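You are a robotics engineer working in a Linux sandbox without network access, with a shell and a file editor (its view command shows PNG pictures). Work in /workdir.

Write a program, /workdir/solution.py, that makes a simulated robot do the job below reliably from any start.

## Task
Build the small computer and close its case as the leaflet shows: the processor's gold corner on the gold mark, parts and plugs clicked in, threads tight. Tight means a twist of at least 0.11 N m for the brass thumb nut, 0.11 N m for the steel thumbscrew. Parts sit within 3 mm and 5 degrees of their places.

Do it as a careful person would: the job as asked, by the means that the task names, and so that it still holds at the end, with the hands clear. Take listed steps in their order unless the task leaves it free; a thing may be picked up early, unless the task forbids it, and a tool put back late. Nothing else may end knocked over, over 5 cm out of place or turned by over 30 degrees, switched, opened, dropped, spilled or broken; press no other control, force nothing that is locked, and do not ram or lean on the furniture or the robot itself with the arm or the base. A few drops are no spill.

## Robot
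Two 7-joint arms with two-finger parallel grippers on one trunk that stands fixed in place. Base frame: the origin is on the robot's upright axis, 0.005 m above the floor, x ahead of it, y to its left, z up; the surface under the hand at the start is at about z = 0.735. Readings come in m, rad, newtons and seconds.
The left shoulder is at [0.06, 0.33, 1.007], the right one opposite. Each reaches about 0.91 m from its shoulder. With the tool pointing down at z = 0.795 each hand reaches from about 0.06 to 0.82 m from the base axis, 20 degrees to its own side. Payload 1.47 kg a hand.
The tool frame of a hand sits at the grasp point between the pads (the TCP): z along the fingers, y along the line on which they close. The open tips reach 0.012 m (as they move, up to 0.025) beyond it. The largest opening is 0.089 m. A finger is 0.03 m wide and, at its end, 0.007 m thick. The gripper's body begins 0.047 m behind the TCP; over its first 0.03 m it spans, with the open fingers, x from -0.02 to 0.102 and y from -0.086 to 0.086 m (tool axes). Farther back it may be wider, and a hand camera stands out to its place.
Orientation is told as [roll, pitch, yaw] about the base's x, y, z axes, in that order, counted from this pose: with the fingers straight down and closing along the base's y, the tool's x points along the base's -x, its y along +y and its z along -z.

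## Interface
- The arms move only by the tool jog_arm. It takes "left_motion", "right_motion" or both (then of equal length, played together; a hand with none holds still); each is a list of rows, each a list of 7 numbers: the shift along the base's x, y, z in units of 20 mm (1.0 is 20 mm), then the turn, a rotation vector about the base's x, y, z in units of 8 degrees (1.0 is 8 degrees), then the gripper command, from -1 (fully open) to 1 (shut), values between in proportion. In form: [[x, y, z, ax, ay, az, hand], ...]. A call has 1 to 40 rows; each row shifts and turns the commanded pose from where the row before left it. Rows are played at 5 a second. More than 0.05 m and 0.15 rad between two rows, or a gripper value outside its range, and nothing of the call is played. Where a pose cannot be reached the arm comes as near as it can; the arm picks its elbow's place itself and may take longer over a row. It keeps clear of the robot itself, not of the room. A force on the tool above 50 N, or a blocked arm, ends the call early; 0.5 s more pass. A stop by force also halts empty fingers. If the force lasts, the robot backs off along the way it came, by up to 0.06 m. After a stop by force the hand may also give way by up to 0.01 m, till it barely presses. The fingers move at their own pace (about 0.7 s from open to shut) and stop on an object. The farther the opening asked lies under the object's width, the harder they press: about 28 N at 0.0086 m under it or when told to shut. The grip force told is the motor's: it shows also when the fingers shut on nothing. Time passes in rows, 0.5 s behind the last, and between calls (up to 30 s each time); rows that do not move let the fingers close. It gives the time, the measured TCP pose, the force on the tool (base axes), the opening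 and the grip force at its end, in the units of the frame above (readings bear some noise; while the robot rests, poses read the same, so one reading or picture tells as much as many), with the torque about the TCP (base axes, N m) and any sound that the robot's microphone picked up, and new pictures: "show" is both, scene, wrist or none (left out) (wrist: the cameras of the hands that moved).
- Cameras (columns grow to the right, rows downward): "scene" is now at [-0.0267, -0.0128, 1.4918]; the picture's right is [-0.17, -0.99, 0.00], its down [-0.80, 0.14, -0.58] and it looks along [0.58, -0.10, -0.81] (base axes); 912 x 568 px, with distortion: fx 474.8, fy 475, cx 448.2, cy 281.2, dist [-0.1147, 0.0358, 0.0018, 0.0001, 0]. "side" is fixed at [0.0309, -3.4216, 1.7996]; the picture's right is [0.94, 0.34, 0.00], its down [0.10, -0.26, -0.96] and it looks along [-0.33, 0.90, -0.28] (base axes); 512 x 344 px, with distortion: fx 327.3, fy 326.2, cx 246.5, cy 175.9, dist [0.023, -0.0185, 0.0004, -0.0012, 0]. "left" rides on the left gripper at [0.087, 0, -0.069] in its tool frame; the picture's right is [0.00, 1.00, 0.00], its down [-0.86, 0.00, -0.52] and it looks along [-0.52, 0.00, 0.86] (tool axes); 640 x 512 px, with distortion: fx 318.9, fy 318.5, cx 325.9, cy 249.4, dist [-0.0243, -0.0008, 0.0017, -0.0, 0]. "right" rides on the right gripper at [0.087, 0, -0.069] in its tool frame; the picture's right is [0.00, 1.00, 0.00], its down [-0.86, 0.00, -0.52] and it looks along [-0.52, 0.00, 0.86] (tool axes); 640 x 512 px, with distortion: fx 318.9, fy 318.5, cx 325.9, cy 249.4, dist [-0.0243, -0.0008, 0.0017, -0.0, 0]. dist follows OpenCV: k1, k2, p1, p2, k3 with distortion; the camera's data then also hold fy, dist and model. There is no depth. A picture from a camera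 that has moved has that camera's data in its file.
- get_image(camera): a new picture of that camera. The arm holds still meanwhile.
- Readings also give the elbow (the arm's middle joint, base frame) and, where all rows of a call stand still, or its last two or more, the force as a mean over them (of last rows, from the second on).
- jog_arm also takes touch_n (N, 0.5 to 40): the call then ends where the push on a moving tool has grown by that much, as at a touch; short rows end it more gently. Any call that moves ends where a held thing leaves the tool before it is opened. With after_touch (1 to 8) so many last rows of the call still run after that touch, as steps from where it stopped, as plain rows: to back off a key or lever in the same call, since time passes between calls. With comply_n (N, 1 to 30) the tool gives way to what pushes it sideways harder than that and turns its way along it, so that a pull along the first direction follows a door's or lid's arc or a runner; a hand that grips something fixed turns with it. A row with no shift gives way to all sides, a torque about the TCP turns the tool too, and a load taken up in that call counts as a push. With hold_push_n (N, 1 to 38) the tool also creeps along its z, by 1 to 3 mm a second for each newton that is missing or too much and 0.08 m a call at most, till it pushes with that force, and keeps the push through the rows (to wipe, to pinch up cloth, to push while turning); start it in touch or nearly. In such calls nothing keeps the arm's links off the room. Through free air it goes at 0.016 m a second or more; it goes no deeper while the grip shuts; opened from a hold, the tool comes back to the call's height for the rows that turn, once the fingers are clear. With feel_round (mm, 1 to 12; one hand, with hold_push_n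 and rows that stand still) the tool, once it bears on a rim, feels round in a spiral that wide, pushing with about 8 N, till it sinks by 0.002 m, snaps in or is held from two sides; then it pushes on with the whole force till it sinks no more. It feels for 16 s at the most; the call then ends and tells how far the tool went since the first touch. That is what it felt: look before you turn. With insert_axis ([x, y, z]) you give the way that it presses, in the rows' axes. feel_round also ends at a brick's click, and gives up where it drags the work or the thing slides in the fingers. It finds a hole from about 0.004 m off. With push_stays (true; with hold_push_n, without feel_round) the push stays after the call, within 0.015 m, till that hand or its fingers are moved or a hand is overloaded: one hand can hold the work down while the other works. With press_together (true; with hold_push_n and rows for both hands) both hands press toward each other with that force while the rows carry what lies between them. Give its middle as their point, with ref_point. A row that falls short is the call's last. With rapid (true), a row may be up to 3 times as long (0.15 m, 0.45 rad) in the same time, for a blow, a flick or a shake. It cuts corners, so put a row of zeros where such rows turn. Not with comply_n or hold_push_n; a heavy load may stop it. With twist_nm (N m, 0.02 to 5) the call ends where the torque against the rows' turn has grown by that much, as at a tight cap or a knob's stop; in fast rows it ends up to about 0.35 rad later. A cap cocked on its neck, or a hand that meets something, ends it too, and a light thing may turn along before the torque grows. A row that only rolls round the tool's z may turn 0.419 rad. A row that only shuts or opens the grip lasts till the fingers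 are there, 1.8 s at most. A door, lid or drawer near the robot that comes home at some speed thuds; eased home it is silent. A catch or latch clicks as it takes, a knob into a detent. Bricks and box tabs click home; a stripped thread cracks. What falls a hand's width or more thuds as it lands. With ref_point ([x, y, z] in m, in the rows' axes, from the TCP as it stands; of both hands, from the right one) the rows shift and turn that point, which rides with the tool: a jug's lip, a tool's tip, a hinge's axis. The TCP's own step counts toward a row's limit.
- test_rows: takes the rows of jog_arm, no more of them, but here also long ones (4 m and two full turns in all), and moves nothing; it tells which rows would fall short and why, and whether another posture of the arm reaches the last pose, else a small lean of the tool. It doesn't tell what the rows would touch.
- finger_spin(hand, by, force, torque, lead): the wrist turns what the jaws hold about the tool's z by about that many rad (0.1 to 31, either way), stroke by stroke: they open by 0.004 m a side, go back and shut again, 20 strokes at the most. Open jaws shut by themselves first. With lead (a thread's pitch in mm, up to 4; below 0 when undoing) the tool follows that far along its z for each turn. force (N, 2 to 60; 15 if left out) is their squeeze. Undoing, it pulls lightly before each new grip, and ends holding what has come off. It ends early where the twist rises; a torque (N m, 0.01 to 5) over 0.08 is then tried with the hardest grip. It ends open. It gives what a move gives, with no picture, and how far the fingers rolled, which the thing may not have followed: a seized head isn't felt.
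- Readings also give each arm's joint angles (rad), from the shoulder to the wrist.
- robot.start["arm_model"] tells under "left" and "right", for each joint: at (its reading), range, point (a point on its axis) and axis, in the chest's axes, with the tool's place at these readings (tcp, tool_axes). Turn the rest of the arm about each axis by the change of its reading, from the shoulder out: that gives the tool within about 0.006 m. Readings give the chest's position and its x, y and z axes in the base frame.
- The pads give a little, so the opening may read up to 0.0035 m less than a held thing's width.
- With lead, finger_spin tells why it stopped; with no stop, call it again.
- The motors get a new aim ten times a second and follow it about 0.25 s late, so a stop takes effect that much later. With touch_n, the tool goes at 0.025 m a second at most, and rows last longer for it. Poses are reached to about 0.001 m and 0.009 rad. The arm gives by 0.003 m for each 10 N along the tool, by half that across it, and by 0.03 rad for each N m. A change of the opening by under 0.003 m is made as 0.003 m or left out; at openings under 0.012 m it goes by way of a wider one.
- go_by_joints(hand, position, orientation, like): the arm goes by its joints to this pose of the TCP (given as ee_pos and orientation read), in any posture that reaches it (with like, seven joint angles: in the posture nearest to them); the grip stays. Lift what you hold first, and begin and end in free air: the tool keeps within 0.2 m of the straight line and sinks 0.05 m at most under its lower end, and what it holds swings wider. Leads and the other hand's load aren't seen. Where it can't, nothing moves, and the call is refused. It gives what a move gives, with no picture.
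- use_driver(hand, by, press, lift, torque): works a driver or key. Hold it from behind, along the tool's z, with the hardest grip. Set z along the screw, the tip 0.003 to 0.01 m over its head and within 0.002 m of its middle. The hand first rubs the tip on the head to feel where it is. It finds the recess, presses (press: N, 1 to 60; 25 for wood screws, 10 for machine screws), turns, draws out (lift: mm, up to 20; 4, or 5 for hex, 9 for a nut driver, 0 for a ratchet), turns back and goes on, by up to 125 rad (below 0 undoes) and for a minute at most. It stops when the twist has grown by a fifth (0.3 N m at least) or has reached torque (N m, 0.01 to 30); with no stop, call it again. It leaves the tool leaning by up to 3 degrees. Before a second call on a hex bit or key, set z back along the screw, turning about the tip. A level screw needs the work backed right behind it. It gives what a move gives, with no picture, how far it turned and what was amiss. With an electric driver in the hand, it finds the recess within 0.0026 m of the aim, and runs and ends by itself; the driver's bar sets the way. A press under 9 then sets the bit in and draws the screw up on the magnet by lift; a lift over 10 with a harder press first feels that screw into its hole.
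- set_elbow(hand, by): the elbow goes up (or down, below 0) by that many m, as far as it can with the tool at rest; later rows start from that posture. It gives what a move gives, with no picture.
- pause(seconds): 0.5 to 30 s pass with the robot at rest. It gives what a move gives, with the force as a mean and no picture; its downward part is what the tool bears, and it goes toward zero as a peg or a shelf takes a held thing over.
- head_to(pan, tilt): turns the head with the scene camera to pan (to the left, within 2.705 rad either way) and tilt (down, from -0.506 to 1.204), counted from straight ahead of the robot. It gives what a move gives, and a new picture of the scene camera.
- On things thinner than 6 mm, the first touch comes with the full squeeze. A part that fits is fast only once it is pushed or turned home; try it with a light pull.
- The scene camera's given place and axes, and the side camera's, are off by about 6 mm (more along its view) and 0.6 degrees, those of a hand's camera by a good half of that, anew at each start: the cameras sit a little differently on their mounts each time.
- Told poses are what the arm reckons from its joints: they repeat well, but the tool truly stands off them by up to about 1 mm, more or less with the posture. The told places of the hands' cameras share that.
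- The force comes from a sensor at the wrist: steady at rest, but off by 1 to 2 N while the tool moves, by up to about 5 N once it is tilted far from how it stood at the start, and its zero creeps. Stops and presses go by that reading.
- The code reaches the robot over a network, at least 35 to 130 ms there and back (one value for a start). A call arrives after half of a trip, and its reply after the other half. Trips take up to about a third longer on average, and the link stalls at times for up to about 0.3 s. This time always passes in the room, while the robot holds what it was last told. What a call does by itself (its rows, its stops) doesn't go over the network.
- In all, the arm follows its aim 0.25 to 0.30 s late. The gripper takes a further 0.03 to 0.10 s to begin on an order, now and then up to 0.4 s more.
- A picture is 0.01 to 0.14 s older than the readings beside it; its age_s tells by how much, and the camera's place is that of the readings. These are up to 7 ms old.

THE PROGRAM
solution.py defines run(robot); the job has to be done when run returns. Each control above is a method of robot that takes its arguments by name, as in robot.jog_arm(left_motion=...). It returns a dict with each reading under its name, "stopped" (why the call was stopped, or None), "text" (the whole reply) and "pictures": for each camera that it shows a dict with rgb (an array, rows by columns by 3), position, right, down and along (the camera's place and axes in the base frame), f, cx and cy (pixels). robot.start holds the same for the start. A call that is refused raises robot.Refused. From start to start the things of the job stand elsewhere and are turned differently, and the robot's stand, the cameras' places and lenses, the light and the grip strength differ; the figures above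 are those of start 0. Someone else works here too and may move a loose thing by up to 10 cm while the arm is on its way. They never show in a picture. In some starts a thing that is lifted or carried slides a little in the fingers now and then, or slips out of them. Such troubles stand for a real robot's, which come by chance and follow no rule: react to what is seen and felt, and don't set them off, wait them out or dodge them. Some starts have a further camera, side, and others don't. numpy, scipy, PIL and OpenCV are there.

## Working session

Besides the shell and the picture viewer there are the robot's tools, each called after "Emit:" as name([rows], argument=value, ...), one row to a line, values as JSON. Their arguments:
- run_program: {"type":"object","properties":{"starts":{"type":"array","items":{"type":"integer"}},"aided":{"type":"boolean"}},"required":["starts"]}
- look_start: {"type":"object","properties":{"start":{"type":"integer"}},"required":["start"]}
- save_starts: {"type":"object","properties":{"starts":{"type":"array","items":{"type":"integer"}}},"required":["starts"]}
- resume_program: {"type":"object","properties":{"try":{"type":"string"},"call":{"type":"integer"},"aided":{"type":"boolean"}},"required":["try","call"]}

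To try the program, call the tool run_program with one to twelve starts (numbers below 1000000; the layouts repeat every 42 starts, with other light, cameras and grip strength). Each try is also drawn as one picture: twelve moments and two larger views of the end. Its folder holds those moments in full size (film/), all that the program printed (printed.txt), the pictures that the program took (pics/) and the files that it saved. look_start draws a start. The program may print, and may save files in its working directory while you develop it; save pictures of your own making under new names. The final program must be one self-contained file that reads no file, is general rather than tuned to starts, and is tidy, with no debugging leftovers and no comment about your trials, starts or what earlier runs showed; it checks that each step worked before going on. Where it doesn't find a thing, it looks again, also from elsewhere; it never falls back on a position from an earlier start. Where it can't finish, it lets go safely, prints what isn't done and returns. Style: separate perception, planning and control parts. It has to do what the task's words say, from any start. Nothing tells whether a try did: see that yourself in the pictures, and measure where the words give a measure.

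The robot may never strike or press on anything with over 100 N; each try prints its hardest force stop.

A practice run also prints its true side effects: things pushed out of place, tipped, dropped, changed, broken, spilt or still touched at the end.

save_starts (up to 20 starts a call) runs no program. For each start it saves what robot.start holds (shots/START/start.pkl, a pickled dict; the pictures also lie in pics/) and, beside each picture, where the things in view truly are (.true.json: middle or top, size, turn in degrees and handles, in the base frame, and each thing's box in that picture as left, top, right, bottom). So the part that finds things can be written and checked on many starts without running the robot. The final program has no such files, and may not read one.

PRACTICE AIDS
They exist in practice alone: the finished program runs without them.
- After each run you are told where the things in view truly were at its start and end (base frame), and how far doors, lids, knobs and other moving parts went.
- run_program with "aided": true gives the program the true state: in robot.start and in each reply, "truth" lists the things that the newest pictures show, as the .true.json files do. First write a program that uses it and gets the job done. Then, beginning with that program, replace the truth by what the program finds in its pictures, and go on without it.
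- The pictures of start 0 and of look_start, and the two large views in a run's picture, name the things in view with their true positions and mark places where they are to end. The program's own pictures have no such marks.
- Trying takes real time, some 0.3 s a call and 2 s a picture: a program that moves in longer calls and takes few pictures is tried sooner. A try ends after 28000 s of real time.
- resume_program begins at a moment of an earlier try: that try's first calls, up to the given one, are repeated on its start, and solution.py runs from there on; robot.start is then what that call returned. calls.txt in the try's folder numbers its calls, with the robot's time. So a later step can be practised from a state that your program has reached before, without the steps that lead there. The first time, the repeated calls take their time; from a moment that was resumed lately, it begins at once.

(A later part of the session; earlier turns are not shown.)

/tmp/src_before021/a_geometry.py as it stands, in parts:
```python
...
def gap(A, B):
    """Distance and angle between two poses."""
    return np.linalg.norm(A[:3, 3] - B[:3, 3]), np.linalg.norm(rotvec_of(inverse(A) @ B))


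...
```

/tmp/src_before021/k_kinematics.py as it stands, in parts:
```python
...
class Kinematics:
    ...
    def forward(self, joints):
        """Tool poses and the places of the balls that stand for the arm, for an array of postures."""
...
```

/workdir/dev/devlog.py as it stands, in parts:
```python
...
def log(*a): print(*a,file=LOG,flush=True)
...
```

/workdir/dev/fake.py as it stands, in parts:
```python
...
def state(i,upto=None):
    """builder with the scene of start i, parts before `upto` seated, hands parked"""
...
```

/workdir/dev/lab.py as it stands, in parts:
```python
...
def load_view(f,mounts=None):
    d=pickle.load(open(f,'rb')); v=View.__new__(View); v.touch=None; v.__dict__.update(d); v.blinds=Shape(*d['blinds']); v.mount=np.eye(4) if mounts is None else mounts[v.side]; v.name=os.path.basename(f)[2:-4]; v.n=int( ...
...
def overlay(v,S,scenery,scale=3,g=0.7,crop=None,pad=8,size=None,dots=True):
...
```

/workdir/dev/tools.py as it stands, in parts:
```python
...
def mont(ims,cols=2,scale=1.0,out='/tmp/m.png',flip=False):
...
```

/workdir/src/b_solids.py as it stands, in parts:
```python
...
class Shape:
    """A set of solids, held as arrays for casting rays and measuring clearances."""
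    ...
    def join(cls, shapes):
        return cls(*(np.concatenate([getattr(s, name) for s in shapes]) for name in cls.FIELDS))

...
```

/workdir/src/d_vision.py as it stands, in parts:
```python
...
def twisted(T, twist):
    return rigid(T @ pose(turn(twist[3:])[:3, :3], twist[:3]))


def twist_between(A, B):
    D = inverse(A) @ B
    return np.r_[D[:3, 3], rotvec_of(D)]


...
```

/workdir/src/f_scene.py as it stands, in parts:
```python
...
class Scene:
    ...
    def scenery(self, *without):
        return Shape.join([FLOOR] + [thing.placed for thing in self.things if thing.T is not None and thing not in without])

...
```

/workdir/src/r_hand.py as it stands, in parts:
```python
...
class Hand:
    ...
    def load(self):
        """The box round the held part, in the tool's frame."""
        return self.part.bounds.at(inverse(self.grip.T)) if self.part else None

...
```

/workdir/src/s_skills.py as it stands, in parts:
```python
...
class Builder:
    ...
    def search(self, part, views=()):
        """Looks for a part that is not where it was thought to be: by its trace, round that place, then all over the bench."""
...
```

```bash
cd /workdir; export OMP_NUM_THREADS=1; cat > /tmp/a.py <<'E'
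import glob,re,numpy as np,pickle
n=0;U=[]
for f in glob.glob('runs/02[012]*/log.txt'):
    for l in open(f):
        if ' go_ ' in l:
            n+=1; m=re.search(r"UNLIKE': (\[.*?\])",l)
            if m and 'left the tool' not in l: U.append((np.abs(eval(m[1])).max(),f[5:17],l[:22].strip(),m[1],'stopped' in l))
print(n,len(U),[sum(u[0]>t for u in U) for t in (0.2,0.3,0.5,1)])
for u in sorted(U)[::-1][:28]: print(*u)
print(pickle.load(open(glob.glob('runs/022_start46/v_1125_*')[0],'rb'))['q'])
E
python3 /tmp/a.py
```

```text
10399 382 [np.int64(129), np.int64(49), np.int64(18), np.int64(6)]
3.61 020_start31/ #305 t=650.6 R g [-0.04, -0.78, -0.13, 0.18, -3.01, 2.63, -3.61] False
3.01 021_start29/ #190 t=305.1 R g [-1.94, -1.52, 1.88, 0.1, -3.01, 2.35, -2.53] False
2.38 022_start46/ #1133 t=2007.9 L [-0.53, 0.08, 0.91, -0.09, 2.03, 0.19, -2.38] True
2.22 022_start46/ #1127 t=1981.5 L [-0.81, 0.28, 1.11, -0.02, 1.74, 0.26, -2.22] True
2.05 022_start46/ #1130 t=1994.4 L [-0.63, 0.37, 0.96, -0.2, 2.05, -0.07, -0.06] True
1.82 021_start2/l #301 t=504.9 L g [0.69, -0.07, -0.43, 0.05, 1.73, 0.16, -1.82] True
0.97 020_start29/ #716 t=1919.4 L [-0.97, 0.01, 0.97, -0.0, 0.03, 0.0, -0.02] False
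0.96 020_start29/ #861 t=2399.6 L [-0.96, -0.01, 0.96, -0.0, -0.02, 0.01, 0.02] False
0.73 022_start49/ #585 t=1113.9 L [-0.73, 0.01, 0.72, -0.0, 0.02, -0.0, -0.02] False
0.65 020_start22/ #46 t=121.2 L go [-0.64, 0.0, 0.65, 0.0, -0.02, -0.0, 0.01] False
0.64 022_start53/ #601 t=1091.6 L [0.64, 0.01, -0.64, 0.01, -0.01, -0.01, 0.01] False
0.62 021_start3/l #409 t=664.0 L g [-0.62, 0.0, 0.62, -0.0, 0.0, -0.0, -0.0] False
0.62 021_start19/ #109 t=187.8 R g [0.62, -0.0, -0.62, -0.0, 0.01, 0.0, -0.01] False
0.59 021_start19/ #258 t=458.4 R g [0.59, -0.0, -0.59, -0.0, 0.01, 0.0, -0.0] False
0.57 021_start17/ #799 t=1344.3 L [0.33, -0.31, -0.11, 0.06, -0.4, -0.13, 0.57] False
0.56 022_start52/ #1105 t=2010.5 R [-0.56, 0.0, 0.55, -0.0, 0.01, -0.0, -0.01] False
0.52 020_start29/ #277 t=552.5 L g [-0.52, 0.0, 0.52, -0.0, 0.02, 0.0, -0.01] False
0.51 020_start29/ #520 t=1270.3 L [-0.51, 0.0, 0.51, 0.0, 0.03, -0.01, -0.02] False
0.5 020_start29/ #1099 t=3024.1 L [-0.5, 0.0, 0.5, 0.0, 0.02, -0.0, -0.02] False
0.49 022_start42/ #92 t=203.4 L go [-0.49, 0.01, 0.49, -0.0, 0.01, 0.0, -0.01] False
0.47 020_start29/ #665 t=1750.2 L [-0.47, 0.01, 0.47, -0.0, 0.02, -0.0, -0.01] False
0.46 021_start9/l #558 t=910.1 L g [0.45, -0.01, -0.46, 0.0, 0.01, -0.0, -0.01] False
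0.46 020_start21/ #260 t=616.4 L g [-0.46, 0.0, 0.46, 0.01, 0.01, -0.01, 0.0] False
0.46 020_start20/ #379 t=660.7 L g [-0.46, -0.01, 0.25, -0.04, 0.34, 0.28, -0.18] False
0.44 021_start3/l #439 t=719.8 L g [-0.44, -0.0, 0.44, -0.0, -0.01, 0.0, 0.01] False
0.44 020_start29/ #906 t=2518.6 L [-0.44, 0.0, 0.44, -0.0, 0.02, 0.0, -0.02] False
0.42 020_start29/ #297 t=594.3 L g [-0.42, 0.0, 0.42, -0.0, 0.01, 0.0, -0.01] False
0.4 022_start45/ #19 t=32.0 L go_ [-0.39, 0.0, 0.4, -0.0, -0.02, 0.0, 0.01] False
[-0.572  0.449  1.134  2.297  2.524 -0.745 -1.796]
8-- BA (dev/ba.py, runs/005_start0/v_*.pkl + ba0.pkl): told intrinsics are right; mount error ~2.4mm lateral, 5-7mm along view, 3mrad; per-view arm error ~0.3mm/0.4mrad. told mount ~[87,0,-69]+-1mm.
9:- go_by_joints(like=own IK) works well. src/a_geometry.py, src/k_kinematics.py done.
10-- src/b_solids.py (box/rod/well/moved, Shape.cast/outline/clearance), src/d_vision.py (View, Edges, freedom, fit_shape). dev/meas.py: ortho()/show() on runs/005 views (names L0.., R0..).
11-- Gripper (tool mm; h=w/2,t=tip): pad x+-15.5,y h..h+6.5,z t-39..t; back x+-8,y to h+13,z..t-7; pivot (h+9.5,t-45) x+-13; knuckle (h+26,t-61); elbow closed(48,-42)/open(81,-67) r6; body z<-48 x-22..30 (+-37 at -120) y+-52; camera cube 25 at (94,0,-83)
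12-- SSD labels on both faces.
--
```

```bash
cd /workdir; export OMP_NUM_THREADS=1; cat > /tmp/a.py <<'E'
exec(open('/workdir/dev/lab.py').read()); exec(open('/workdir/dev/fake.py').read())
import re
log=lambda *a:None
B,S,P,_=state(46); K={h.side:h.kinematics for h in B.hands}
def show(tag,side,a,b):
    T=K[side].forward(np.linspace(a,b,30))[0]; t=T[:,:3,3]
    ang=max(gap(T[i],twisted(T[0],twist_between(T[0],T[-1])*i/29))[1] for i in range(30))
    print(tag,side[0],a.round(1),(b-a).round(1),'dev %.0f sink %.0f turn %.1f angdev %.1f'%(1e3*np.linalg.norm(t-np.linspace(t[0],t[-1],30),axis=1).max(),1e3*(t[[0,-1],2].min()-t[:,2].min()),gap(T[0],T[-1])[1],ang),'up %.1f %.1f %.1f'%(T[0,2,2],T[:,2,2].max(),T[-1,2,2]))
show('46','left',np.array([-0.572,0.449,1.134,2.297,2.524,-0.745,-1.796]),np.array((-0.57,0.39,0.65,2.25,0.52,-1.12,0.37)))
for f in sorted(glob.glob('runs/02[012]*/log.txt')+glob.glob('runs/01[89]*/log.txt')):
    seen=0
    for l in open(f):
        if l.startswith('REFUSED') and 'go_by' in l and seen<5:
            num=lambda s:np.array(re.findall(r'-?\d+\.?\d*',s),float); seen+=1
            show(f[5:8]+f[13:16],l.split()[1],num(re.search(r'joints (\[.*?\])',l)[1]),num(re.search(r"like': array\((\[.*?\])",l)[1]))
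E
python3 /tmp/a.py | head -50
```

```text
46 l [-0.6  0.4  1.1  2.3  2.5 -0.7 -1.8] [ 0.  -0.1 -0.5 -0.  -2.  -0.4  2.2] dev 102 sink 0 turn 1.7 angdev 0.4 up -1.0 -0.0 -0.0
018t23 l [-0.2  0.1  0.6  2.1  2.9 -1.  -1.4] [ 0.   0.  -0.3  0.  -1.1  1.2 -0.2] dev 71 sink 7 turn 1.5 angdev 0.2 up -1.0 -0.6 -0.6
018t23 r [-0.4 -0.5  0.4  1.7  0.4 -0.9 -0.8] [ 1.4 -0.6 -0.3  1.   2.5 -0.4 -1.3] dev 144 sink 0 turn 2.3 angdev 0.6 up 0.9 0.9 -0.9
018t24 l [-1.5 -0.5  1.3  2.4 -2.5 -1.  -0.7] [ 0.9  0.2 -0.6  0.   1.3  0.9  0.6] dev 67 sink 0 turn 1.9 angdev 0.3 up -1.0 -0.5 -0.5
018t24 l [-1.2 -0.6  1.1  2.3 -1.7 -0.4  0.6] [ 1.5  0.4 -1.   0.2  1.7  1.3 -0. ] dev 177 sink 0 turn 1.9 angdev 0.6 up -0.5 -0.4 -1.0
018t24 l [-1.8 -1.1  1.5  2.  -2.  -1.4  2.7] [ 2.1  1.4 -1.3  0.   2.   2.3 -2. ] dev 456 sink 0 turn 0.0 angdev 1.5 up -1.0 -0.1 -1.0
018t24 l [-1.3 -0.8  0.8  1.6 -1.1 -0.6  2.5] [ 0.6  0.3 -0.3  0.1  0.4  0.6 -0.6] dev 56 sink 0 turn 0.4 angdev 0.1 up 0.3 0.4 0.3
018t24 l [-0.5 -0.6 -0.1  2.4 -1.4 -0.2  0.9] [ 0.4  0.3 -0.1 -0.2  1.5  0.9 -1.3] dev 85 sink 0 turn 0.9 angdev 0.3 up -0.2 -0.2 -0.9
018t25 l [ 0.8  0.  -0.3  2.1 -0.4  0.4  1.7] [-0.3  0.3 -0.4  0.3 -1.1 -1.2 -1. ] dev 81 sink 0 turn 1.7 angdev 0.2 up -0.8 -0.7 -0.7
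018t26 l [-1.3  0.3  1.8  2.1  2.8 -1.2  0.5] [ 0.9 -0.  -0.8 -0.2 -1.4  1.2 -1.5] dev 110 sink 10 turn 3.1 angdev 0.2 up -1.0 -0.5 -0.5
018t26 l [-0.5  0.4  1.1  1.9  1.3 -0.  -1. ] [ 1.  -0.  -0.9 -0.2 -1.4  1.2 -1.6] dev 109 sink 0 turn 3.1 angdev 3.1 up -0.4 -0.4 -1.0
018t26 r [ 0.9 -0.2 -0.2  2.4  2.9 -0.7  1. ] [ 0.   0.3 -0.  -0.  -1.7  0.  -1.9] dev 79 sink 2 turn 2.8 angdev 3.1 up -1.0 -0.5 -0.5
018t26 r [ 0.9  0.1 -0.2  2.4  1.2 -0.7 -0.9] [ 0.1  0.3 -0.  -0.  -1.7  0.1 -1.9] dev 81 sink 0 turn 2.8 angdev 3.0 up -0.5 -0.4 -0.6
018t26 l [ 0.2  1.5  1.7  1.4 -1.2  2.1  0.9] [-0.3 -1.2 -1.6  0.4  2.  -0.5 -2.4] dev 126 sink 13 turn 1.4 angdev 0.9 up -0.9 -0.5 -0.6
018t27 r [ 0.4  0.7  0.1  1.8 -1.8 -0.8  1. ] [ 0.3 -0.5 -0.2  0.1  1.6  1.6 -0.1] dev 141 sink 0 turn 1.7 angdev 0.4 up -0.6 -0.6 -1.0
018t27 r [-0.2 -0.4 -0.1  2.  -0.   1.6 -0.3] [-1.2  0.6  1.4  0.  -0.4 -0.1  0.1] dev 31 sink 0 turn 0.4 angdev 0.2 up -1.0 -0.9 -0.9
018t27 r [-0.2  0.   0.   2.  -0.3  1.4 -0.3] [-1.4  0.5  1.5  0.  -0.3 -0.2  0.6] dev 70 sink 61 turn 0.5 angdev 0.2 up -0.9 -0.9 -1.0
018t27 r [-0.5 -0.5  0.3  1.7 -2.9 -1.5  2.4] [ 0.2 -0.7 -0.2  1.  -0.   0.4  0.6] dev 16 sink 0 turn 0.6 angdev 0.0 up -0.9 -0.9 -0.9
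018t27 r [-0.6 -1.2  0.2  2.7 -2.8 -1.3  2.5] [ 0.4  0.  -0.   0.  -0.2  0.1  0.4] dev 2 sink 0 turn 0.1 angdev 0.0 up -0.9 -0.9 -0.9
018t28 l [ 0.8  0.3 -1.2  2.2 -2.8 -0.9 -0.4] [-0.2 -0.5  0.7  0.3  1.7  1.1  0.5] dev 103 sink 6 turn 2.0 angdev 0.3 up -1.0 -0.6 -0.7
018t28 r [ 1.   1.   0.4  1.  -0.4  1.3 -0. ] [ 0.1 -0.4 -0.6  0.6  1.7 -0.8  1.5] dev 102 sink 1 turn 3.0 angdev 0.2 up -1.0 -0.7 -0.7
018t28 l [ 1.5  0.4 -1.7  2.3 -2.7 -0.9  1.9] [-0.3 -0.9  0.8  0.   1.6  1.6 -1.3] dev 140 sink 9 turn 0.8 angdev 0.5 up -1.0 -0.6 -0.8
018t28 r [ 0.7  0.7  0.6  1.9  0.8 -0.5  2.3] [ 0.1 -0.1 -0.5 -0.8 -1.   1.8 -4.6] dev 117 sink 0 turn 1.1 angdev 3.1 up -0.6 -0.6 -1.0
018t29 l [-0.9  0.1  1.3  2.2  3.  -0.9 -2.6] [ 0.6 -0.3 -0.7  0.3 -2.   1.2  2. ] dev 126 sink 8 turn 0.7 angdev 0.5 up -1.0 -0.7 -0.8
018t29 l [-1.2  0.7  1.8  2.2  1.9 -0.7 -1.7] [ 1.6 -0.6 -2.   0.  -1.8  1.4  2.1] dev 134 sink 24 turn 0.7 angdev 0.4 up -0.8 -0.7 -1.0
018t30 l [ 1.2  0.2 -1.   1.6 -3.  -1.4 -1.4] [-0.5 -0.   0.7  0.1  1.4  1.2  0.2] dev 93 sink 14 turn 1.8 angdev 0.3 up -1.0 -0.4 -0.4
018t30 l [ 0.9  0.2 -0.6  1.8 -1.5 -0.2 -1.2] [-0.7 -0.1  1.   0.1  1.4  1.3  0.2] dev 112 sink 0 turn 2.0 angdev 0.3 up -0.4 -0.4 -1.0
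018t30 r [ 0.7  0.8 -0.   1.6 -1.7 -0.7 -0.5] [ 0.1 -0.4  0.4  0.3 -0.   1.3 -0.2] dev 34 sink 2 turn 1.0 angdev 0.0 up -0.6 -0.6 -0.6
018t30 l [ 1.   0.6 -2.   2.2 -2.6 -1.2 -2.3] [-0.3 -0.6  1.2  0.3  1.9  1.4 -0.7] dev 119 sink 0 turn 0.8 angdev 0.4 up -1.0 -0.7 -0.9
018t30 l [ 1.1  0.7 -1.5  2.1 -2.  -0.7 -1.5] [-1.7 -0.6  2.6  0.3  2.   1.4 -1.2] dev 128 sink 30 turn 0.7 angdev 0.4 up -0.9 -0.8 -1.0
018t31 l [ 0.2 -0.3  0.   2.8 -0.7  0.2  1.5] [-0.9  0.6  0.5 -0.4 -1.  -0.8 -0.9] dev 32 sink 13 turn 1.5 angdev 0.1 up -0.9 -0.7 -0.7
018t31 r [ 1.5  0.9 -1.   2.1 -0.2 -1.2  2.3] [-0.4 -0.5  0.6 -0.3  0.   1.4 -2.3] dev 52 sink 27 turn 1.9 angdev 0.3 up -0.1 -0.1 -0.7
018t31 r [ 1.2  1.  -1.2  1.  -2.1 -0.9  2.5] [-0.5 -0.5  1.4  0.6  2.   1.9 -4.6] dev 220 sink 0 turn 2.1 angdev 0.9 up -0.7 -0.3 -1.0
018t31 r [ 1.   1.3 -1.7  0.5 -1.6 -0.6  2. ] [ 0.  -1.   1.   0.8  0.8  1.  -2.5] dev 143 sink 0 turn 0.5 angdev 0.4 up -0.3 0.1 -0.2
018t31 l [-0.5  0.2  0.6  2.3 -0.4  0.2 -2.2] [-0.2  0.2 -0.1  0.2 -1.1 -0.9  1. ] dev 53 sink 2 turn 0.7 angdev 0.2 up -0.9 -0.6 -0.6
019t24 l [-1.4 -0.5  1.1  2.4 -2.6 -1.1 -0.6] [ 0.8  0.2 -0.5  0.1  1.3  1.   0.5] dev 72 sink 1 turn 1.9 angdev 0.3 up -1.0 -0.5 -0.5
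019t24 l [-1.  -0.4  0.9  2.4 -2.  -0.5 -0.3] [ 0.4  0.1 -0.2  0.   0.7  0.5  0.2] dev 22 sink 0 turn 1.0 angdev 0.1 up -0.7 -0.5 -0.5
019t24 l [-0.  -0.3  0.1  2.2  0.5 -0.4 -0.3] [ 0.6  0.  -0.6 -0.2  1.8 -0.3 -0.2] dev 87 sink 0 turn 1.7 angdev 0.1 up 0.0 0.0 -0.6
019t24 l [ 0.6 -0.3 -0.5  2.   2.3 -0.7 -0.5] [ 0.   0.3  0.2 -0.1 -0.8  0.7  1.1] dev 61 sink 0 turn 0.8 angdev 0.2 up -0.6 -0.3 -0.3
019t24 l [ 0.4 -0.1 -0.3  1.9  1.9 -0.3  0. ] [ 0.1  0.1  0.  -0.  -0.5  0.4  0.6] dev 17 sink 0 turn 0.5 angdev 0.1 up -0.3 -0.3 -0.3
019t28 l [ 0.9  0.1 -1.2  2.1 -3.  -1.  -0.2] [-0.2 -0.4  0.7  0.3  1.9  1.2  0.3] dev 116 sink 9 turn 2.0 angdev 0.4 up -1.0 -0.6 -0.7
019t28 l [ 0.8 -0.1 -1.   2.3 -2.1 -0.4 -0. ] [-0.2 -0.2  0.4  0.2  1.   0.6  0.1] dev 34 sink 0 turn 1.0 angdev 0.1 up -0.7 -0.6 -0.7
019t28 r [ 1.   1.   0.4  1.  -0.4  1.4 -0.1] [ 0.  -0.3 -0.6  0.7  1.7 -0.9  1.5] dev 107 sink 7 turn 3.1 angdev 0.2 up -1.0 -0.7 -0.7
019t28 r [ 0.8  0.6  0.4  1.9  0.9 -0.4  2.2] [-0.   0.  -0.4 -0.8 -1.2  1.6 -4.5] dev 120 sink 0 turn 1.1 angdev 3.1 up -0.6 -0.6 -1.0
019t28 r [ 0.8  0.6  0.4  1.9  0.9 -0.4  2.2] [-0.   0.  -0.2 -0.4 -0.6  0.8 -2.3] dev 31 sink 0 turn 2.8 angdev 0.0 up -0.6 -0.6 -0.7
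019t30 l [-1.9 -0.5  1.   2.5 -2.6 -0.8 -2.3] [ 3.1  0.8 -2.1 -1.  -0.3 -0.6  0.9] dev 75 sink 0 turn 0.5 angdev 0.4 up -1.0 -0.9 -1.0
019t30 l [ 1.2  0.2 -1.   1.5 -2.9 -1.5 -1.4] [-0.5 -0.1  0.7  0.3  1.4  1.4  0.2] dev 94 sink 23 turn 1.8 angdev 0.3 up -1.0 -0.4 -0.4
019t30 l [ 0.9  0.2 -0.6  1.6 -2.2 -0.8 -1.3] [-0.2 -0.   0.3  0.1  0.7  0.7  0.1] dev 30 sink 0 turn 1.0 angdev 0.1 up -0.7 -0.4 -0.4
019t30 l [ 0.7  0.2 -0.4  1.8 -1.5 -0.2 -1.2] [ 0.2  0.2 -0.9  0.2 -0.6 -0.6 -0.6] dev 46 sink 0 turn 1.0 angdev 0.1 up -0.4 -0.4 -0.8
019t30 l [ 1.   0.5 -2.1  2.1 -2.7 -1.3 -2.3] [-0.4 -0.6  1.3  0.4  2.   1.5 -0.7] dev 130 sink 0 turn 0.8 angdev 0.5 up -1.0 -0.7 -0.9Traceback (most recent call last):
  File "/tmp/a.py", line 15, in <module>
    show(f[5:8]+f[13:16],l.split()[1],num(re.search(r'joints (\[.*?\])',l)[1]),num(re.search(r"like': array\((\[.*?\])",l)[1]))
    ~~~~^^^^^^^^^^^^^^^^^^^^^^^^^^^^^^^^^^^^^^^^^^^^^^^^^^^^^^^^^^^^^^^^^^^^^^^^^^^^^^^^^^^^^^^^^^^^^^^^^^^^^^^^^^^^^^^^^^^^^^^
  File "/tmp/a.py", line 8, in show
    print(tag,side[0],a.round(1),(b-a).round(1),'dev %.0f sink %.0f turn %.1f angdev %.1f'%(1e3*np.linalg.norm(t-np.linspace(t[0],t[-1],30),axis=1).max(),1e3*(t[[0,-1],2].min()-t[:,2].min()),gap(T[0],T[-1])[1],ang),'up %.1f %.1f %.1f'%(T[0,2,2],T[:,2,2].max(),T[-1,2,2]))
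    ~~~~~^^^^^^^^^^^^^^^^^^^^^^^^^^^^^^^^^^^^^^^^^^^^^^^^^^^^^^^^^^^^^^^^^^^^^^^^^^^^^^^^^^^^^^^^^^^^^^^^^^^^^^^^^^^^^^^^^^^^^^^^^^^^^^^^^^^^^^^^^^^^^^^^^^^^^^^^^^^^^^^^^^^^^^^^^^^^^^^^^^^^^^^^^^^^^^^^^^^^^^^^^^^^^^^^^^^^^^^^^^^^^^^^^^^^^^^^^^^^^^^^^^^^^^^^^^^^^^^^^^^^^^
BrokenPipeError: [Errno 32] Broken pipe
```

```bash
cd /workdir; export OMP_NUM_THREADS=1; cat > /tmp/a.py <<'E'
exec(open('/workdir/dev/lab.py').read()); exec(open('/workdir/dev/fake.py').read())
import re
log=lambda *a:None
B,S,P,_=state(46); K={h.side:h.kinematics for h in B.hands}
def feat(side,a,b):
    T=K[side].forward(np.linspace(a,b,30))[0]; R=T[:,:3,:3]; t=T[:,:3,3]
    g=R[:,2,:]; ang=lambda u,v:np.arccos(np.clip(u@v,-1,1))
    t0,t1=ang(g,g[0]),ang(g,g[-1]); down=np.arccos(-R[:,2,2]); z=R[:,:,2]
    return np.r_[t0.max()-t0[-1],(t0+t1).max()-t0[-1],down.max()-down[[0,-1]].max(),(ang(z,z[0])+ang(z,z[-1])).max()-ang(z[0],z[-1]),t0[-1],np.abs(b-a).max(),a[5],b[5]]
num=lambda s:np.array(re.findall(r'-?\d+\.?\d*',s),float)
print('46',feat('left',np.array([-0.572,0.449,1.134,2.297,2.524,-0.745,-1.796]),np.array((-0.57,0.39,0.65,2.25,0.52,-1.12,0.37))))
print('46',feat('left',np.array([-1.38,0.67,1.76,2.23,2.26,-0.86,-1.85]),np.array((-0.72,0.32,0.78,2.38,0.2,-0.85,-1.84))))
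for f in sorted(glob.glob('runs/02[012]*/log.txt')):
    R=[]; w={}
    for l in open(f):
        m=re.match(r' +#\d+ t=\S+ ([LR]) .* w (\S+)',l)
        if m: w[m[1]]=m[2]
        if l.startswith('REFUSED') and 'go_by' in l: R.append((l.split()[1],num(re.search(r'joints (\[.*?\])',l)[1]),num(re.search(r"like': array\((\[.*?\])",l)[1]),w.get(l.split()[1][0].upper())))
    for s,a,b,ww in R[:5]:
        m=(a+b)/2; print(f[5:8],f[13:16],s[0],ww,'NEG',feat(s,a,b),*[feat(s,u,v)[:4] if not any(np.abs(u-x).max()<0.1 and np.abs(v-y).max()<0.1 for _,x,y,_ in R) else '-' for u,v in((a,m),(m,b))])
E
python3 /tmp/a.py 2>&1 | cut -c1-170 | head -50
```

```text
46 [ 0.    0.23  0.    0.06  1.53  2.17 -0.74 -1.12]
46 [ 0.    0.15  0.    0.24  1.59  2.06 -0.86 -0.85]
020 t20 l 0.0 NEG [ 0.    0.01  0.    0.    0.01  0.72 -1.11 -1.47] [0. 0. 0. 0.] -
020 t20 l 0.0 NEG [ 0.    0.    0.    0.    0.02  0.33 -1.3  -1.47] [0. 0. 0. 0.] -
020 t20 l 0.0 NEG [ 0.    0.    0.    0.    0.03  0.11 -1.4  -1.47] - -
020 t20 l 0.0 NEG [ 0.    0.    0.    0.    0.02  0.05 -1.4  -1.44] - -
020 t20 l 0.0 NEG [ 0.    0.    0.    0.    0.    0.07 -1.44 -1.44] - -
020 t23 l 6.7 NEG [ 0.01  0.13  0.01  0.41  1.31  1.33 -1.28 -0.03] [0.   0.   0.   0.03] -
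020 t23 l 6.7 NEG [ 0.    0.05  0.01  0.05  0.44  0.69 -0.64 -0.03] [0.   0.   0.   0.01] [0.   0.01 0.01 0.01]
020 t23 l 6.7 NEG [ 0.    0.06  0.    0.29  1.31  1.33 -0.04  1.2 ] - [0.   0.   0.   0.02]
020 t23 l 6.7 NEG [ 0.    0.02  0.    0.04  0.53  0.67 -0.04  0.58] [0.   0.01 0.   0.01] [0. 0. 0. 0.]
020 t24 l 58.0 NEG [ 0.    0.18  0.    0.02  0.97  1.03 -0.98 -0.24] [0.   0.02 0.   0.  ] [0.   0.02 0.   0.01]
020 t24 l 0.0 NEG [ 0.    0.04  0.02  0.31  1.13  1.46  0.24 -1.1 ] [0.   0.04 0.02 0.05] -
020 t24 l 0.0 NEG [ 0.    0.01  0.    0.02  0.86  0.79 -0.44 -1.1 ] [0. 0. 0. 0.] -
020 t24 l 0.0 NEG [ 0.    0.01  0.    0.    0.47  0.45 -0.79 -1.1 ] [0. 0. 0. 0.] -
020 t24 l 0.0 NEG [ 0.    0.    0.    0.    0.24  0.28 -0.96 -1.1 ] [0. 0. 0. 0.] -
020 t25 r 1.7 NEG [0.   0.1  0.   0.   0.53 1.44 1.88 1.58] [0.   0.01 0.   0.  ] [0.   0.02 0.   0.  ]
020 t26 r 39.6 NEG [ 0.    0.03  0.02  0.13  0.98  1.43  0.33 -0.91] - [0. 0. 0. 0.]
020 t26 r 39.6 NEG [ 0.    0.03  0.02  0.03  0.21  0.71  0.33 -0.29] [0.   0.03 0.02 0.01] [0. 0. 0. 0.]
020 t26 r 39.6 NEG [ 0.    0.02  0.    0.04  0.58  1.19 -0.92 -0.16] [0. 0. 0. 0.] -
020 t26 r 39.6 NEG [ 0.    0.01  0.    0.01  0.18  0.61 -0.53 -0.16] [0. 0. 0. 0.] [0. 0. 0. 0.]
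020 t26 r 39.6 NEG [ 0.    0.02  0.    0.05  0.57  1.19 -0.15  0.6 ] [0.   0.01 0.   0.01] [0. 0. 0. 0.]
020 t28 r 67.2 NEG [ 0.    0.1   0.13  0.09  0.96  1.16 -0.89 -0.46] [0.   0.01 0.   0.01] [0.   0.01 0.   0.01]
020 t29 l 8.5 NEG [ 0.    0.17  0.    0.2   1.56  2.34 -1.22 -1.09] [0.   0.01 0.   0.01] [0.   0.03 0.   0.03]
020 t29 l 20.0 NEG [ 0.15  0.42  0.1   0.47  0.52  1.7  -0.9   0.2 ] [0.   0.03 0.   0.03] [0.   0.06 0.07 0.06]
020 t29 l 20.0 NEG [ 0.    0.06  0.06  0.05  0.28  0.84 -0.35  0.2 ] [0.   0.01 0.   0.01] [0. 0. 0. 0.]
020 t30 r 0.0 NEG [0.   0.   0.   0.02 1.3  1.92 1.06 2.1 ] [0.   0.01 0.   0.01] -
020 t30 r 0.0 NEG [0.   0.   0.   0.   0.88 0.96 1.58 2.1 ] [0. 0. 0. 0.] -
020 t30 r 0.0 NEG [0.   0.   0.   0.   0.48 0.49 1.84 2.1 ] [0. 0. 0. 0.] -
020 t30 r 0.0 NEG [0.   0.   0.   0.   0.25 0.26 1.96 2.1 ] - [0. 0. 0. 0.]
020 t30 r 0.0 NEG [0.   0.   0.   0.   0.12 0.13 1.96 2.03] - -
020 t31 r 67.3 NEG [ 0.    0.13  0.    0.05  0.9   0.9  -0.75 -0.49] [0.   0.02 0.   0.  ] [0.   0.01 0.   0.01]
020 t31 r 66.7 NEG [ 0.    0.06  0.01  0.03  0.55  0.93 -0.48 -0.23] [0.   0.01 0.01 0.01] [0.   0.01 0.   0.  ]
020 t31 r 0.0 NEG [0.   0.   0.   0.   0.78 0.91 1.86 2.12] [0. 0. 0. 0.] -
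020 t31 r 0.0 NEG [0.   0.   0.   0.   0.42 0.46 1.99 2.12] [0. 0. 0. 0.] -
020 t31 r 0.0 NEG [0.   0.   0.   0.   0.22 0.24 2.05 2.12] - [0. 0. 0. 0.]
021 t12 r 0.0 NEG [0.05 0.1  0.   0.08 0.01 0.71 0.93 1.51] [0. 0. 0. 0.] -
021 t12 r 0.0 NEG [0.   0.   0.   0.   0.06 0.36 1.22 1.51] [0. 0. 0. 0.] -
021 t12 r 0.0 NEG [0.   0.   0.   0.   0.04 0.17 1.37 1.51] - -
021 t12 r 0.0 NEG [0.   0.   0.   0.   0.03 0.12 1.45 1.51] - -
021 t12 r 0.0 NEG [0.   0.   0.   0.   0.01 0.09 1.49 1.51] - -
021 t16 l 60.0 NEG [ 0.    0.22  0.    0.27  1.34  1.93 -1.11 -1.19] [0.   0.02 0.   0.02] [0.   0.03 0.   0.04]
021 t19 r 1.6 NEG [ 0.    0.09  0.12  0.08  0.45  1.02 -0.86  0.16] [0.   0.02 0.   0.01] -
021 t19 r 1.6 NEG [ 0.    0.01  0.    0.01  0.34  0.5  -0.34  0.16] [0. 0. 0. 0.] [0. 0. 0. 0.]
021 t29 l 40.0 NEG [ 0.17  0.74  0.19  0.42  0.89  1.94 -0.76  0.61] - -
021 t29 l 40.0 NEG [ 0.    0.05  0.    0.03  0.95  0.97 -0.76 -0.08] [0. 0. 0. 0.] -
021 t29 l 40.0 NEG [ 0.    0.01  0.    0.01  0.44  0.5  -0.42 -0.08] [0. 0. 0. 0.] [0. 0. 0. 0.]
021 t29 l 40.0 NEG [ 0.    0.11  0.12  0.16  0.68  1.04 -0.09  0.61] - [0.   0.01 0.   0.01]
021 t29 l 40.0 NEG [ 0.    0.02  0.    0.01  0.38  0.52 -0.09  0.26] [0. 0. 0. 0.] [0. 0. 0. 0.]
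021 t3/ r 19.5 NEG [0.02 0.5  0.02 0.05 0.78 1.35 1.41 0.36] [0.   0.07 0.   0.  ] [0.   0.06 0.02 0.04]
```

```bash
cd /workdir; export OMP_NUM_THREADS=1; cat src/d_vision.py; sed -n 1,200p dev/lab.py | cut -c1-220; sed -n 50,75p dev/fake.py | cut -c1-240
```

```text
# ======================================================================================
# Perception: pictures, and fitting shapes to the edges in them
# ======================================================================================

LUMA = np.array([0.3, 0.5, 0.2], np.float32)


class View:
    """A picture of a hand's camera. `mount` is that camera's calibrated error, shared by its views."""

    def __init__(self, picture, mount, blinds, joints=None):
        self.rgb = np.ascontiguousarray(picture["rgb"], np.uint8)
        axes = np.array([picture["right"], picture["down"], picture["along"]]).T
        self.told = pose(Rotation.from_matrix(axes).as_matrix(), picture["position"])
        self.K = np.array([[picture["f"], 0, picture["cx"]], [0, picture.get("fy", picture["f"]), picture["cy"]], [0, 0, 1]])
        self.dist = np.array(picture.get("dist", np.zeros(5)), float)
        self.mount, self.blinds, self.joints = mount, blinds, joints
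        self.touch = None  # where the finger tips were, if they touched the board meanwhile

    @classmethod
    def imagined(cls, T):
        """A blank view from a camera pose, for telling what would be in sight."""
        blank = dict(zip(("right", "down", "along", "position"), T[:3].T), rgb=np.zeros((512, 640, 3), np.uint8), f=320, cx=320, cy=256)
        return cls(blank, np.eye(4), FLOOR[:0])

    @property
    def T(self):
        return self.told @ self.mount

    @property
    def eye(self):
        return self.T[:3, 3]

    def correct(self, change):
        self.told, self.blinds = change @ self.told, self.blinds.at(change)

    def project(self, points):
        local = apply(inverse(self.T), points)
        x, y = np.moveaxis(np.clip(local[..., :2] / np.maximum(local[..., 2:], 1e-4), -1.6, 1.6), -1, 0)
        k1, k2, p1, p2 = self.dist[:4]
        r2 = x * x + y * y
        bulge = 1 + k1 * r2 + k2 * r2 * r2
        return np.stack([self.K[0, 0] * (x * bulge + 2 * p1 * x * y + p2 * (r2 + 2 * x * x)) + self.K[0, 2],
                         self.K[1, 1] * (y * bulge + p1 * (r2 + 2 * y * y) + 2 * p2 * x * y) + self.K[1, 2]], -1)

    def shows(self, pixels, border=3):
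        return np.all((pixels >= border) & (pixels < np.array(self.rgb.shape[1::-1]) - 1 - border), -1)

    def sample(self, pixels):
        """Colours at a two-dimensional array of pixels."""
        low, high = np.maximum(pixels.min((0, 1)) - 3, 0).astype(int), (pixels.max((0, 1)) + 4).astype(int)
        smooth = cv2.GaussianBlur(self.rgb[low[1]:high[1], low[0]:high[0]].astype(np.float32), (0, 0), 0.6)
        return cv2.remap(smooth, (pixels - low).astype(np.float32), None, cv2.INTER_LINEAR, borderMode=cv2.BORDER_REPLICATE)


class Edges:
    """The edges of a placed shape that one view shows, with the change of colour expected across each."""
    STEP = 0.5

    def __init__(self, view, shape, scenery, spacing):
        eye, focal = view.eye, view.K[0, 0]
        points, tangents, owners = shape.outline(eye, spacing / focal)
        keep = view.shows(view.project(points)) & (np.abs(np.sum(unit(points - eye) * tangents, 1)) < 0.95)
        points, tangents, owners = points[keep], tangents[keep], owners[keep]
        depth = np.linalg.norm(points - eye, axis=1)
        rays = unit(points - eye)
        across = unit(np.cross(rays, tangents))
        world = Shape.join([shape, scenery, view.blinds])
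        distance, index, normal = (a.reshape(2, len(points), *a.shape[1:]) for a in
                                   world.cast(eye, np.concatenate([rays + s * across / focal for s in (-0.2, 0.2)])))
        colour = world.colour[index] * (0.62 + 0.38 * normal[..., 2:])
        contrast = 2 * (colour[1] - colour[0]) / (colour.sum(0) + 40) * (index.min(0) >= 0)[:, None]
        keep = ((distance.min(0) > depth * (1 - 3 / focal)) & (index == owners).any(0)
                & ((np.abs(contrast).max(1) > 0.15) | (np.sum(normal[0] * normal[1], 1) < 0.5)))
        self.view, self.points, self.owners, self.contrast = view, points[keep], owners[keep], contrast[keep]
        self.inward = np.diff((index[:, keep] < len(shape)).astype(int), axis=0)[0]
        self.pixels = view.project(self.points)
        self.along = unit(view.project(self.points + tangents[keep] * 1e-4) - self.pixels)
        self.normal = self.along[:, ::-1] * (1, -1)
        gain = np.sum((view.project(self.points + across[keep] * 1e-4) - self.pixels) * self.normal, 1) / 1e-4
        self.normal *= np.sign(gain)[:, None]
        self.pull = across[keep] * np.abs(gain)[:, None]
        self.weight = np.clip(np.abs(self.contrast).max(1) / 0.6, 0.35, 1)

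    def jacobian(self, T):
        """Pixels that each edge moves across itself for a shift and turn of the shape in its own frame."""
        pull = self.pull @ T[:3, :3]
        return np.c_[pull, np.cross(apply(inverse(T), self.points), pull)]

    def response(self, reach):
        """How much the picture looks like each edge at offsets of up to `reach` pixels across it."""
        count = int(reach / self.STEP) + 1
        if not len(self.points):
            return np.zeros((0, 2 * count - 1), np.float32)
        line = self.pixels[:, None] + self.normal[:, None] * (np.arange(-count, count + 1) * self.STEP)[:, None]
        profile = self.view.sample(np.concatenate([line + s * self.along[:, None] for s in (-1, 0, 1)], 1))
        profile = profile.reshape(len(line), 3, -1, 3).mean(1)
        slope = (profile[:, 2:] - profile[:, :-2]) / (profile.mean(1, keepdims=True) + 20)
        light, expected = slope @ LUMA, self.contrast @ LUMA
        light = np.where(np.abs(expected)[:, None] > 0.55, np.maximum(light * np.sign(expected)[:, None], 0), 0.7 * np.abs(light))
        tint = self.contrast - self.contrast.mean(1, keepdims=True)
        tint /= np.maximum(np.linalg.norm(tint, axis=1, keepdims=True), 0.25)
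        return np.maximum(light + np.einsum("nsc,nc->ns", slope, tint), 0).astype(np.float32)


def twisted(T, twist):
    return rigid(T @ pose(turn(twist[3:])[:3, :3], twist[:3]))


def twist_between(A, B):
    D = inverse(A) @ B
    return np.r_[D[:3, 3], rotvec_of(D)]


def freedom(T, shifts, turns, frame=None):
    """How far a pose may be off (mm along, degrees about a frame's axes), as twists in its own frame."""
    local = inverse(T) @ (shift(*T[:3, 3]) if frame is None else frame)
    axes, origin = local[:3, :3].T, local[:3, 3]
    twists = np.block([[axes, np.zeros((3, 3))], [np.cross(origin, axes), axes]])
    sizes = np.r_[np.broadcast_to(shifts, 3) * MM, np.broadcast_to(turns, 3) * DEG]
    return (twists * sizes[:, None])[sizes > 0]


def peaks(response):
    """Offsets (pixels) and strengths (0 to 1) of the local maxima in rows of edge responses."""
    before, here, after = response[:, :-2], response[:, 1:-1], response[:, 2:]
    is_peak = (here > before) & (here >= after)
    nudge = np.clip((after - before) / (2 * np.maximum(2 * here - before - after, 1e-6)), -0.5, 0.5)
    offsets = (np.arange(here.shape[1]) - here.shape[1] // 2 + nudge) * Edges.STEP
    return offsets, is_peak * here ** 2 / (here ** 2 + 0.05 ** 2)


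@dataclass
class Fit:
    """A fitted pose; support is the share of the expected edges that the pictures show in place."""
    T: np.ndarray
    support: float = 0.0
    count: int = 0
    covariance: np.ndarray = None
    colour: float = 0.0
    presence: float = 0.0
    doubts: int = 0

    @property
    def merit(self):
        return self.support * (0.3 + self.colour) * (1 + 0.7 * self.presence) * min(1, self.count / 80) * 0.85 ** self.doubts


def search_edges(edges, T, free, tries):
    """The offsets (in units of the freedom, up to two) at which the edges best meet the pictures."""
    J = np.concatenate([e.jacobian(T) for e in edges]) @ free.T
    weight = np.concatenate([e.weight for e in edges])
    sway = np.sqrt(np.mean(J ** 2, 0))
    reach = float(np.clip(2.2 * np.linalg.norm(J, axis=1).max(), 4, 45))
    response = np.concatenate([e.response(reach) for e in edges])
    thin = slice(None, None, 1 + len(J) // 400)
    J, weight, response = J[thin].astype(np.float32), weight[thin].astype(np.float32), response[thin]
    response = response / (response + 0.08)
    response -= 0.6 * ndimage.uniform_filter1d(response, 17, axis=1)
    rows, random = np.arange(len(J)) * response.shape[1], np.random.default_rng(0)
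    offsets = np.vstack([np.zeros(len(free)), random.uniform(-2, 2, (2500, len(free)))])
    mesh = (np.prod(np.maximum(4 * sway, 1)) / len(offsets)) ** (1 / max(1, np.sum(4 * sway > 1)))
    for blur in (max(mesh, 1), max(mesh / 2, 0.7), max(mesh / 4, 0.4)):
        table = ndimage.maximum_filter1d(response, 1 + 2 * int(blur), axis=1).ravel()
        cells = np.clip(offsets.astype(np.float32) @ J.T / Edges.STEP + response.shape[1] / 2, 0, response.shape[1] - 1)
        ranked, best = offsets[np.argsort(-(table[cells.astype(np.int32) + rows] @ weight))[:200]], []
        while len(ranked) and len(best) < 6:
            best.append(ranked[0])
            ranked = ranked[np.linalg.norm((ranked - ranked[0]) * sway, axis=1) > max(1.2, blur)]
        scatter = random.normal(size=(150 * len(best), len(free))) * np.minimum(0.7 * blur / (sway + 1e-6), 0.7)
        offsets = np.vstack([best, np.clip(np.repeat(best, 150, 0) + scatter, -2.3, 2.3)])
    return best[:tries]


def settle_edges(edges, T, free, offset, reach):
    """Robust least squares from an offset: the step to take, the support and the step's covariance."""
    J = np.concatenate([e.jacobian(T) for e in edges]) @ free.T
    weight = np.concatenate([e.weight for e in edges])
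    places, strength = peaks(np.concatenate([e.response(reach) for e in edges]))
    step, rows = np.zeros(len(free)), np.arange(len(J))
    for width in np.geomspace(reach / 2.5, 0.6, 6):
        pull = strength / (1 + ((places - (J @ step)[:, None]) / width) ** 2) ** 2
        nearest = pull.argmax(1)
        weighted = J.T * (pull[rows, nearest] * weight) * 2
        information = weighted @ J + np.eye(len(free))
        step = np.linalg.solve(information, weighted @ places[rows, nearest] - offset)
    met = strength * np.exp(-((places - (J @ step)[:, None]) / 0.9) ** 4)
    return step, met.max(1) @ weight / weight.sum(), np.linalg.inv(information)


def fit_shape(shape, guess, free, views, scenery, spacing=4.0, tries=1):
    """The pose near a guess, within the given freedom, at which the shape's edges meet the pictures."""
    def edges_at(offset):
        T = twisted(guess, offset @ free)
        edges = [Edges(view, shape.at(T), scenery, spacing) for view in views]
        return T, edges, sum(len(e.points) for e in edges)

    best = Fit(guess)
    T, edges, count = edges_at(np.zeros(len(free)))
    if count < 10:
        return best
    for offset in search_edges(edges, T, free, tries) if tries else [np.zeros(len(free))]:
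        for reach in (5, 3):
            T, edges, count = edges_at(offset)
            if count < 10:
                break
            step, support, covariance = settle_edges(edges, T, free, offset, reach)
            offset = offset + step
        else:
            if support > best.support:
                best = Fit(twisted(guess, offset @ free), support, count, free.T @ covariance @ free)
    return best
import glob,os,sys,pickle,time
os.makedirs('/tmp/t',exist_ok=True); os.chdir('/tmp/t')
for _f in sorted(glob.glob('/workdir/src/*.py'))+['/workdir/dev/devlog.py']: exec(compile(open(_f).read(),_f,'exec'))
os.chdir('/workdir'); sys.path.insert(0,'/workdir/dev')
from tools import mont
np.set_printoptions(precision=2,suppress=True,linewidth=200,legacy='1.25')
log=print
def load_view(f,mounts=None):
    d=pickle.load(open(f,'rb')); v=View.__new__(View); v.touch=None; v.__dict__.update(d); v.blinds=Shape(*d['blinds']); v.mount=np.eye(4) if mounts is None else mounts[v.side]; v.name=os.path.basename(f)[2:-4]; v.n=int(
def load_run(run,mounts=None,pat='*'):
    return sorted((load_view(f,mounts) for f in glob.glob(f'/workdir/runs/{run}/v_{pat}.pkl')),key=lambda v:v.n)
def gam(im,g=0.7): return (255*(im/255.)**g).astype(np.uint8)
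def upright(v,im):
    d=v.T[2,:2] if v.T[2,2]>-0.95 else v.T[0,:2]
    if abs(d[1])>abs(d[0]): return np.ascontiguousarray(im if d[1]<0 else im[::-1,::-1])
    return np.ascontiguousarray(np.rot90(im,1 if d[0]>0 else -1))
def onz(v,uv,z):
    n=cv2.undistortPoints(np.array(uv,float).reshape(-1,1,2),v.K,v.dist).reshape(-1,2); r=np.c_[n,np.ones(len(n))]@v.T[:3,:3].T
    return v.eye+r*((z-v.eye[2])/r[:,2])[:,None]
def overlay(v,S,scenery,scale=3,g=0.7,crop=None,pad=8,size=None,dots=True):
    e=Edges(v,S,scenery,2.5)
    if not len(e.points): crop=crop or (0,0,640,512)
    x0,y0,x1,y1=crop or (*np.maximum(e.pixels.min(0)-pad,0).astype(int),*(e.pixels.max(0)+pad).astype(int))
    if size: scale=size/max(x1-x0,y1-y0)
    im=cv2.resize(gam(v.rgb[y0:y1,x0:x1,::-1],g),None,fx=scale,fy=scale,interpolation=cv2.INTER_CUBIC)
    if len(e.points) and dots:
        pl,st=peaks(e.response(3)); ok=(st*(abs(pl)<0.8)).max(1)>0.4
        for q,o in zip((e.pixels-(x0,y0)+.5)*scale-.5,ok): cv2.circle(im,tuple((q*8).astype(int)),7 if scale>1.5 else 3,(255,255,0) if o else (255,0,255),-1,cv2.LINE_8,3)
    return upright(v,im)
    """builder with the scene of start i, parts before `upto` seated, hands parked"""
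    global save_view
    save_view=lambda *a:None
    R=Fake(i); B=Builder(R); S=B.scene
    for t,T in zip(S.things,pickle.load(open(f'/workdir/known/{i}.pkl','rb'))[1]): t.T=T
    for h in B.hands: h.swing(B.planner.parked[h])
    for p in S.parts:
        if upto is None or upto in p.name: return B,S,B.planner,p
        p.T=S.case.T@p.seat; p.seated=True; p.home=('case',p.seat)
```

```bash
cd /workdir; export OMP_NUM_THREADS=1; cat > dev/anch.py <<'E'
exec(open('/workdir/dev/lab.py').read()); exec(open('/workdir/dev/fake.py').read())
# anch.py RUN_startK n...: case + hood overlay in the views of fit dumps
log=lambda *a:None
D='runs/'+sys.argv[1]; ims=[]
for n in sys.argv[2:]:
    d=pickle.load(open(glob.glob(f'{D}/f_{int(n):03d}_*')[0],'rb')); B,S,P,_=state(int(D.split('start')[1]),d['part'])
    for t,T in zip(S.things,d['things']): t.T=T
    for k,T in d['views']:
        v=load_view(glob.glob(f'{D}/v_{k:03d}_*')[0]); v.told=T
        ims.append(overlay(v,Shape.join([S.case.placed]+[S.hood.placed]*S.hood.seated),S.scenery(S.case,S.hood),1.25,crop=(0,0,640,512)))
mont(ims,2,1)
E
python3 dev/anch.py 022_start47 1291 1482
```

```text
(no output)
```

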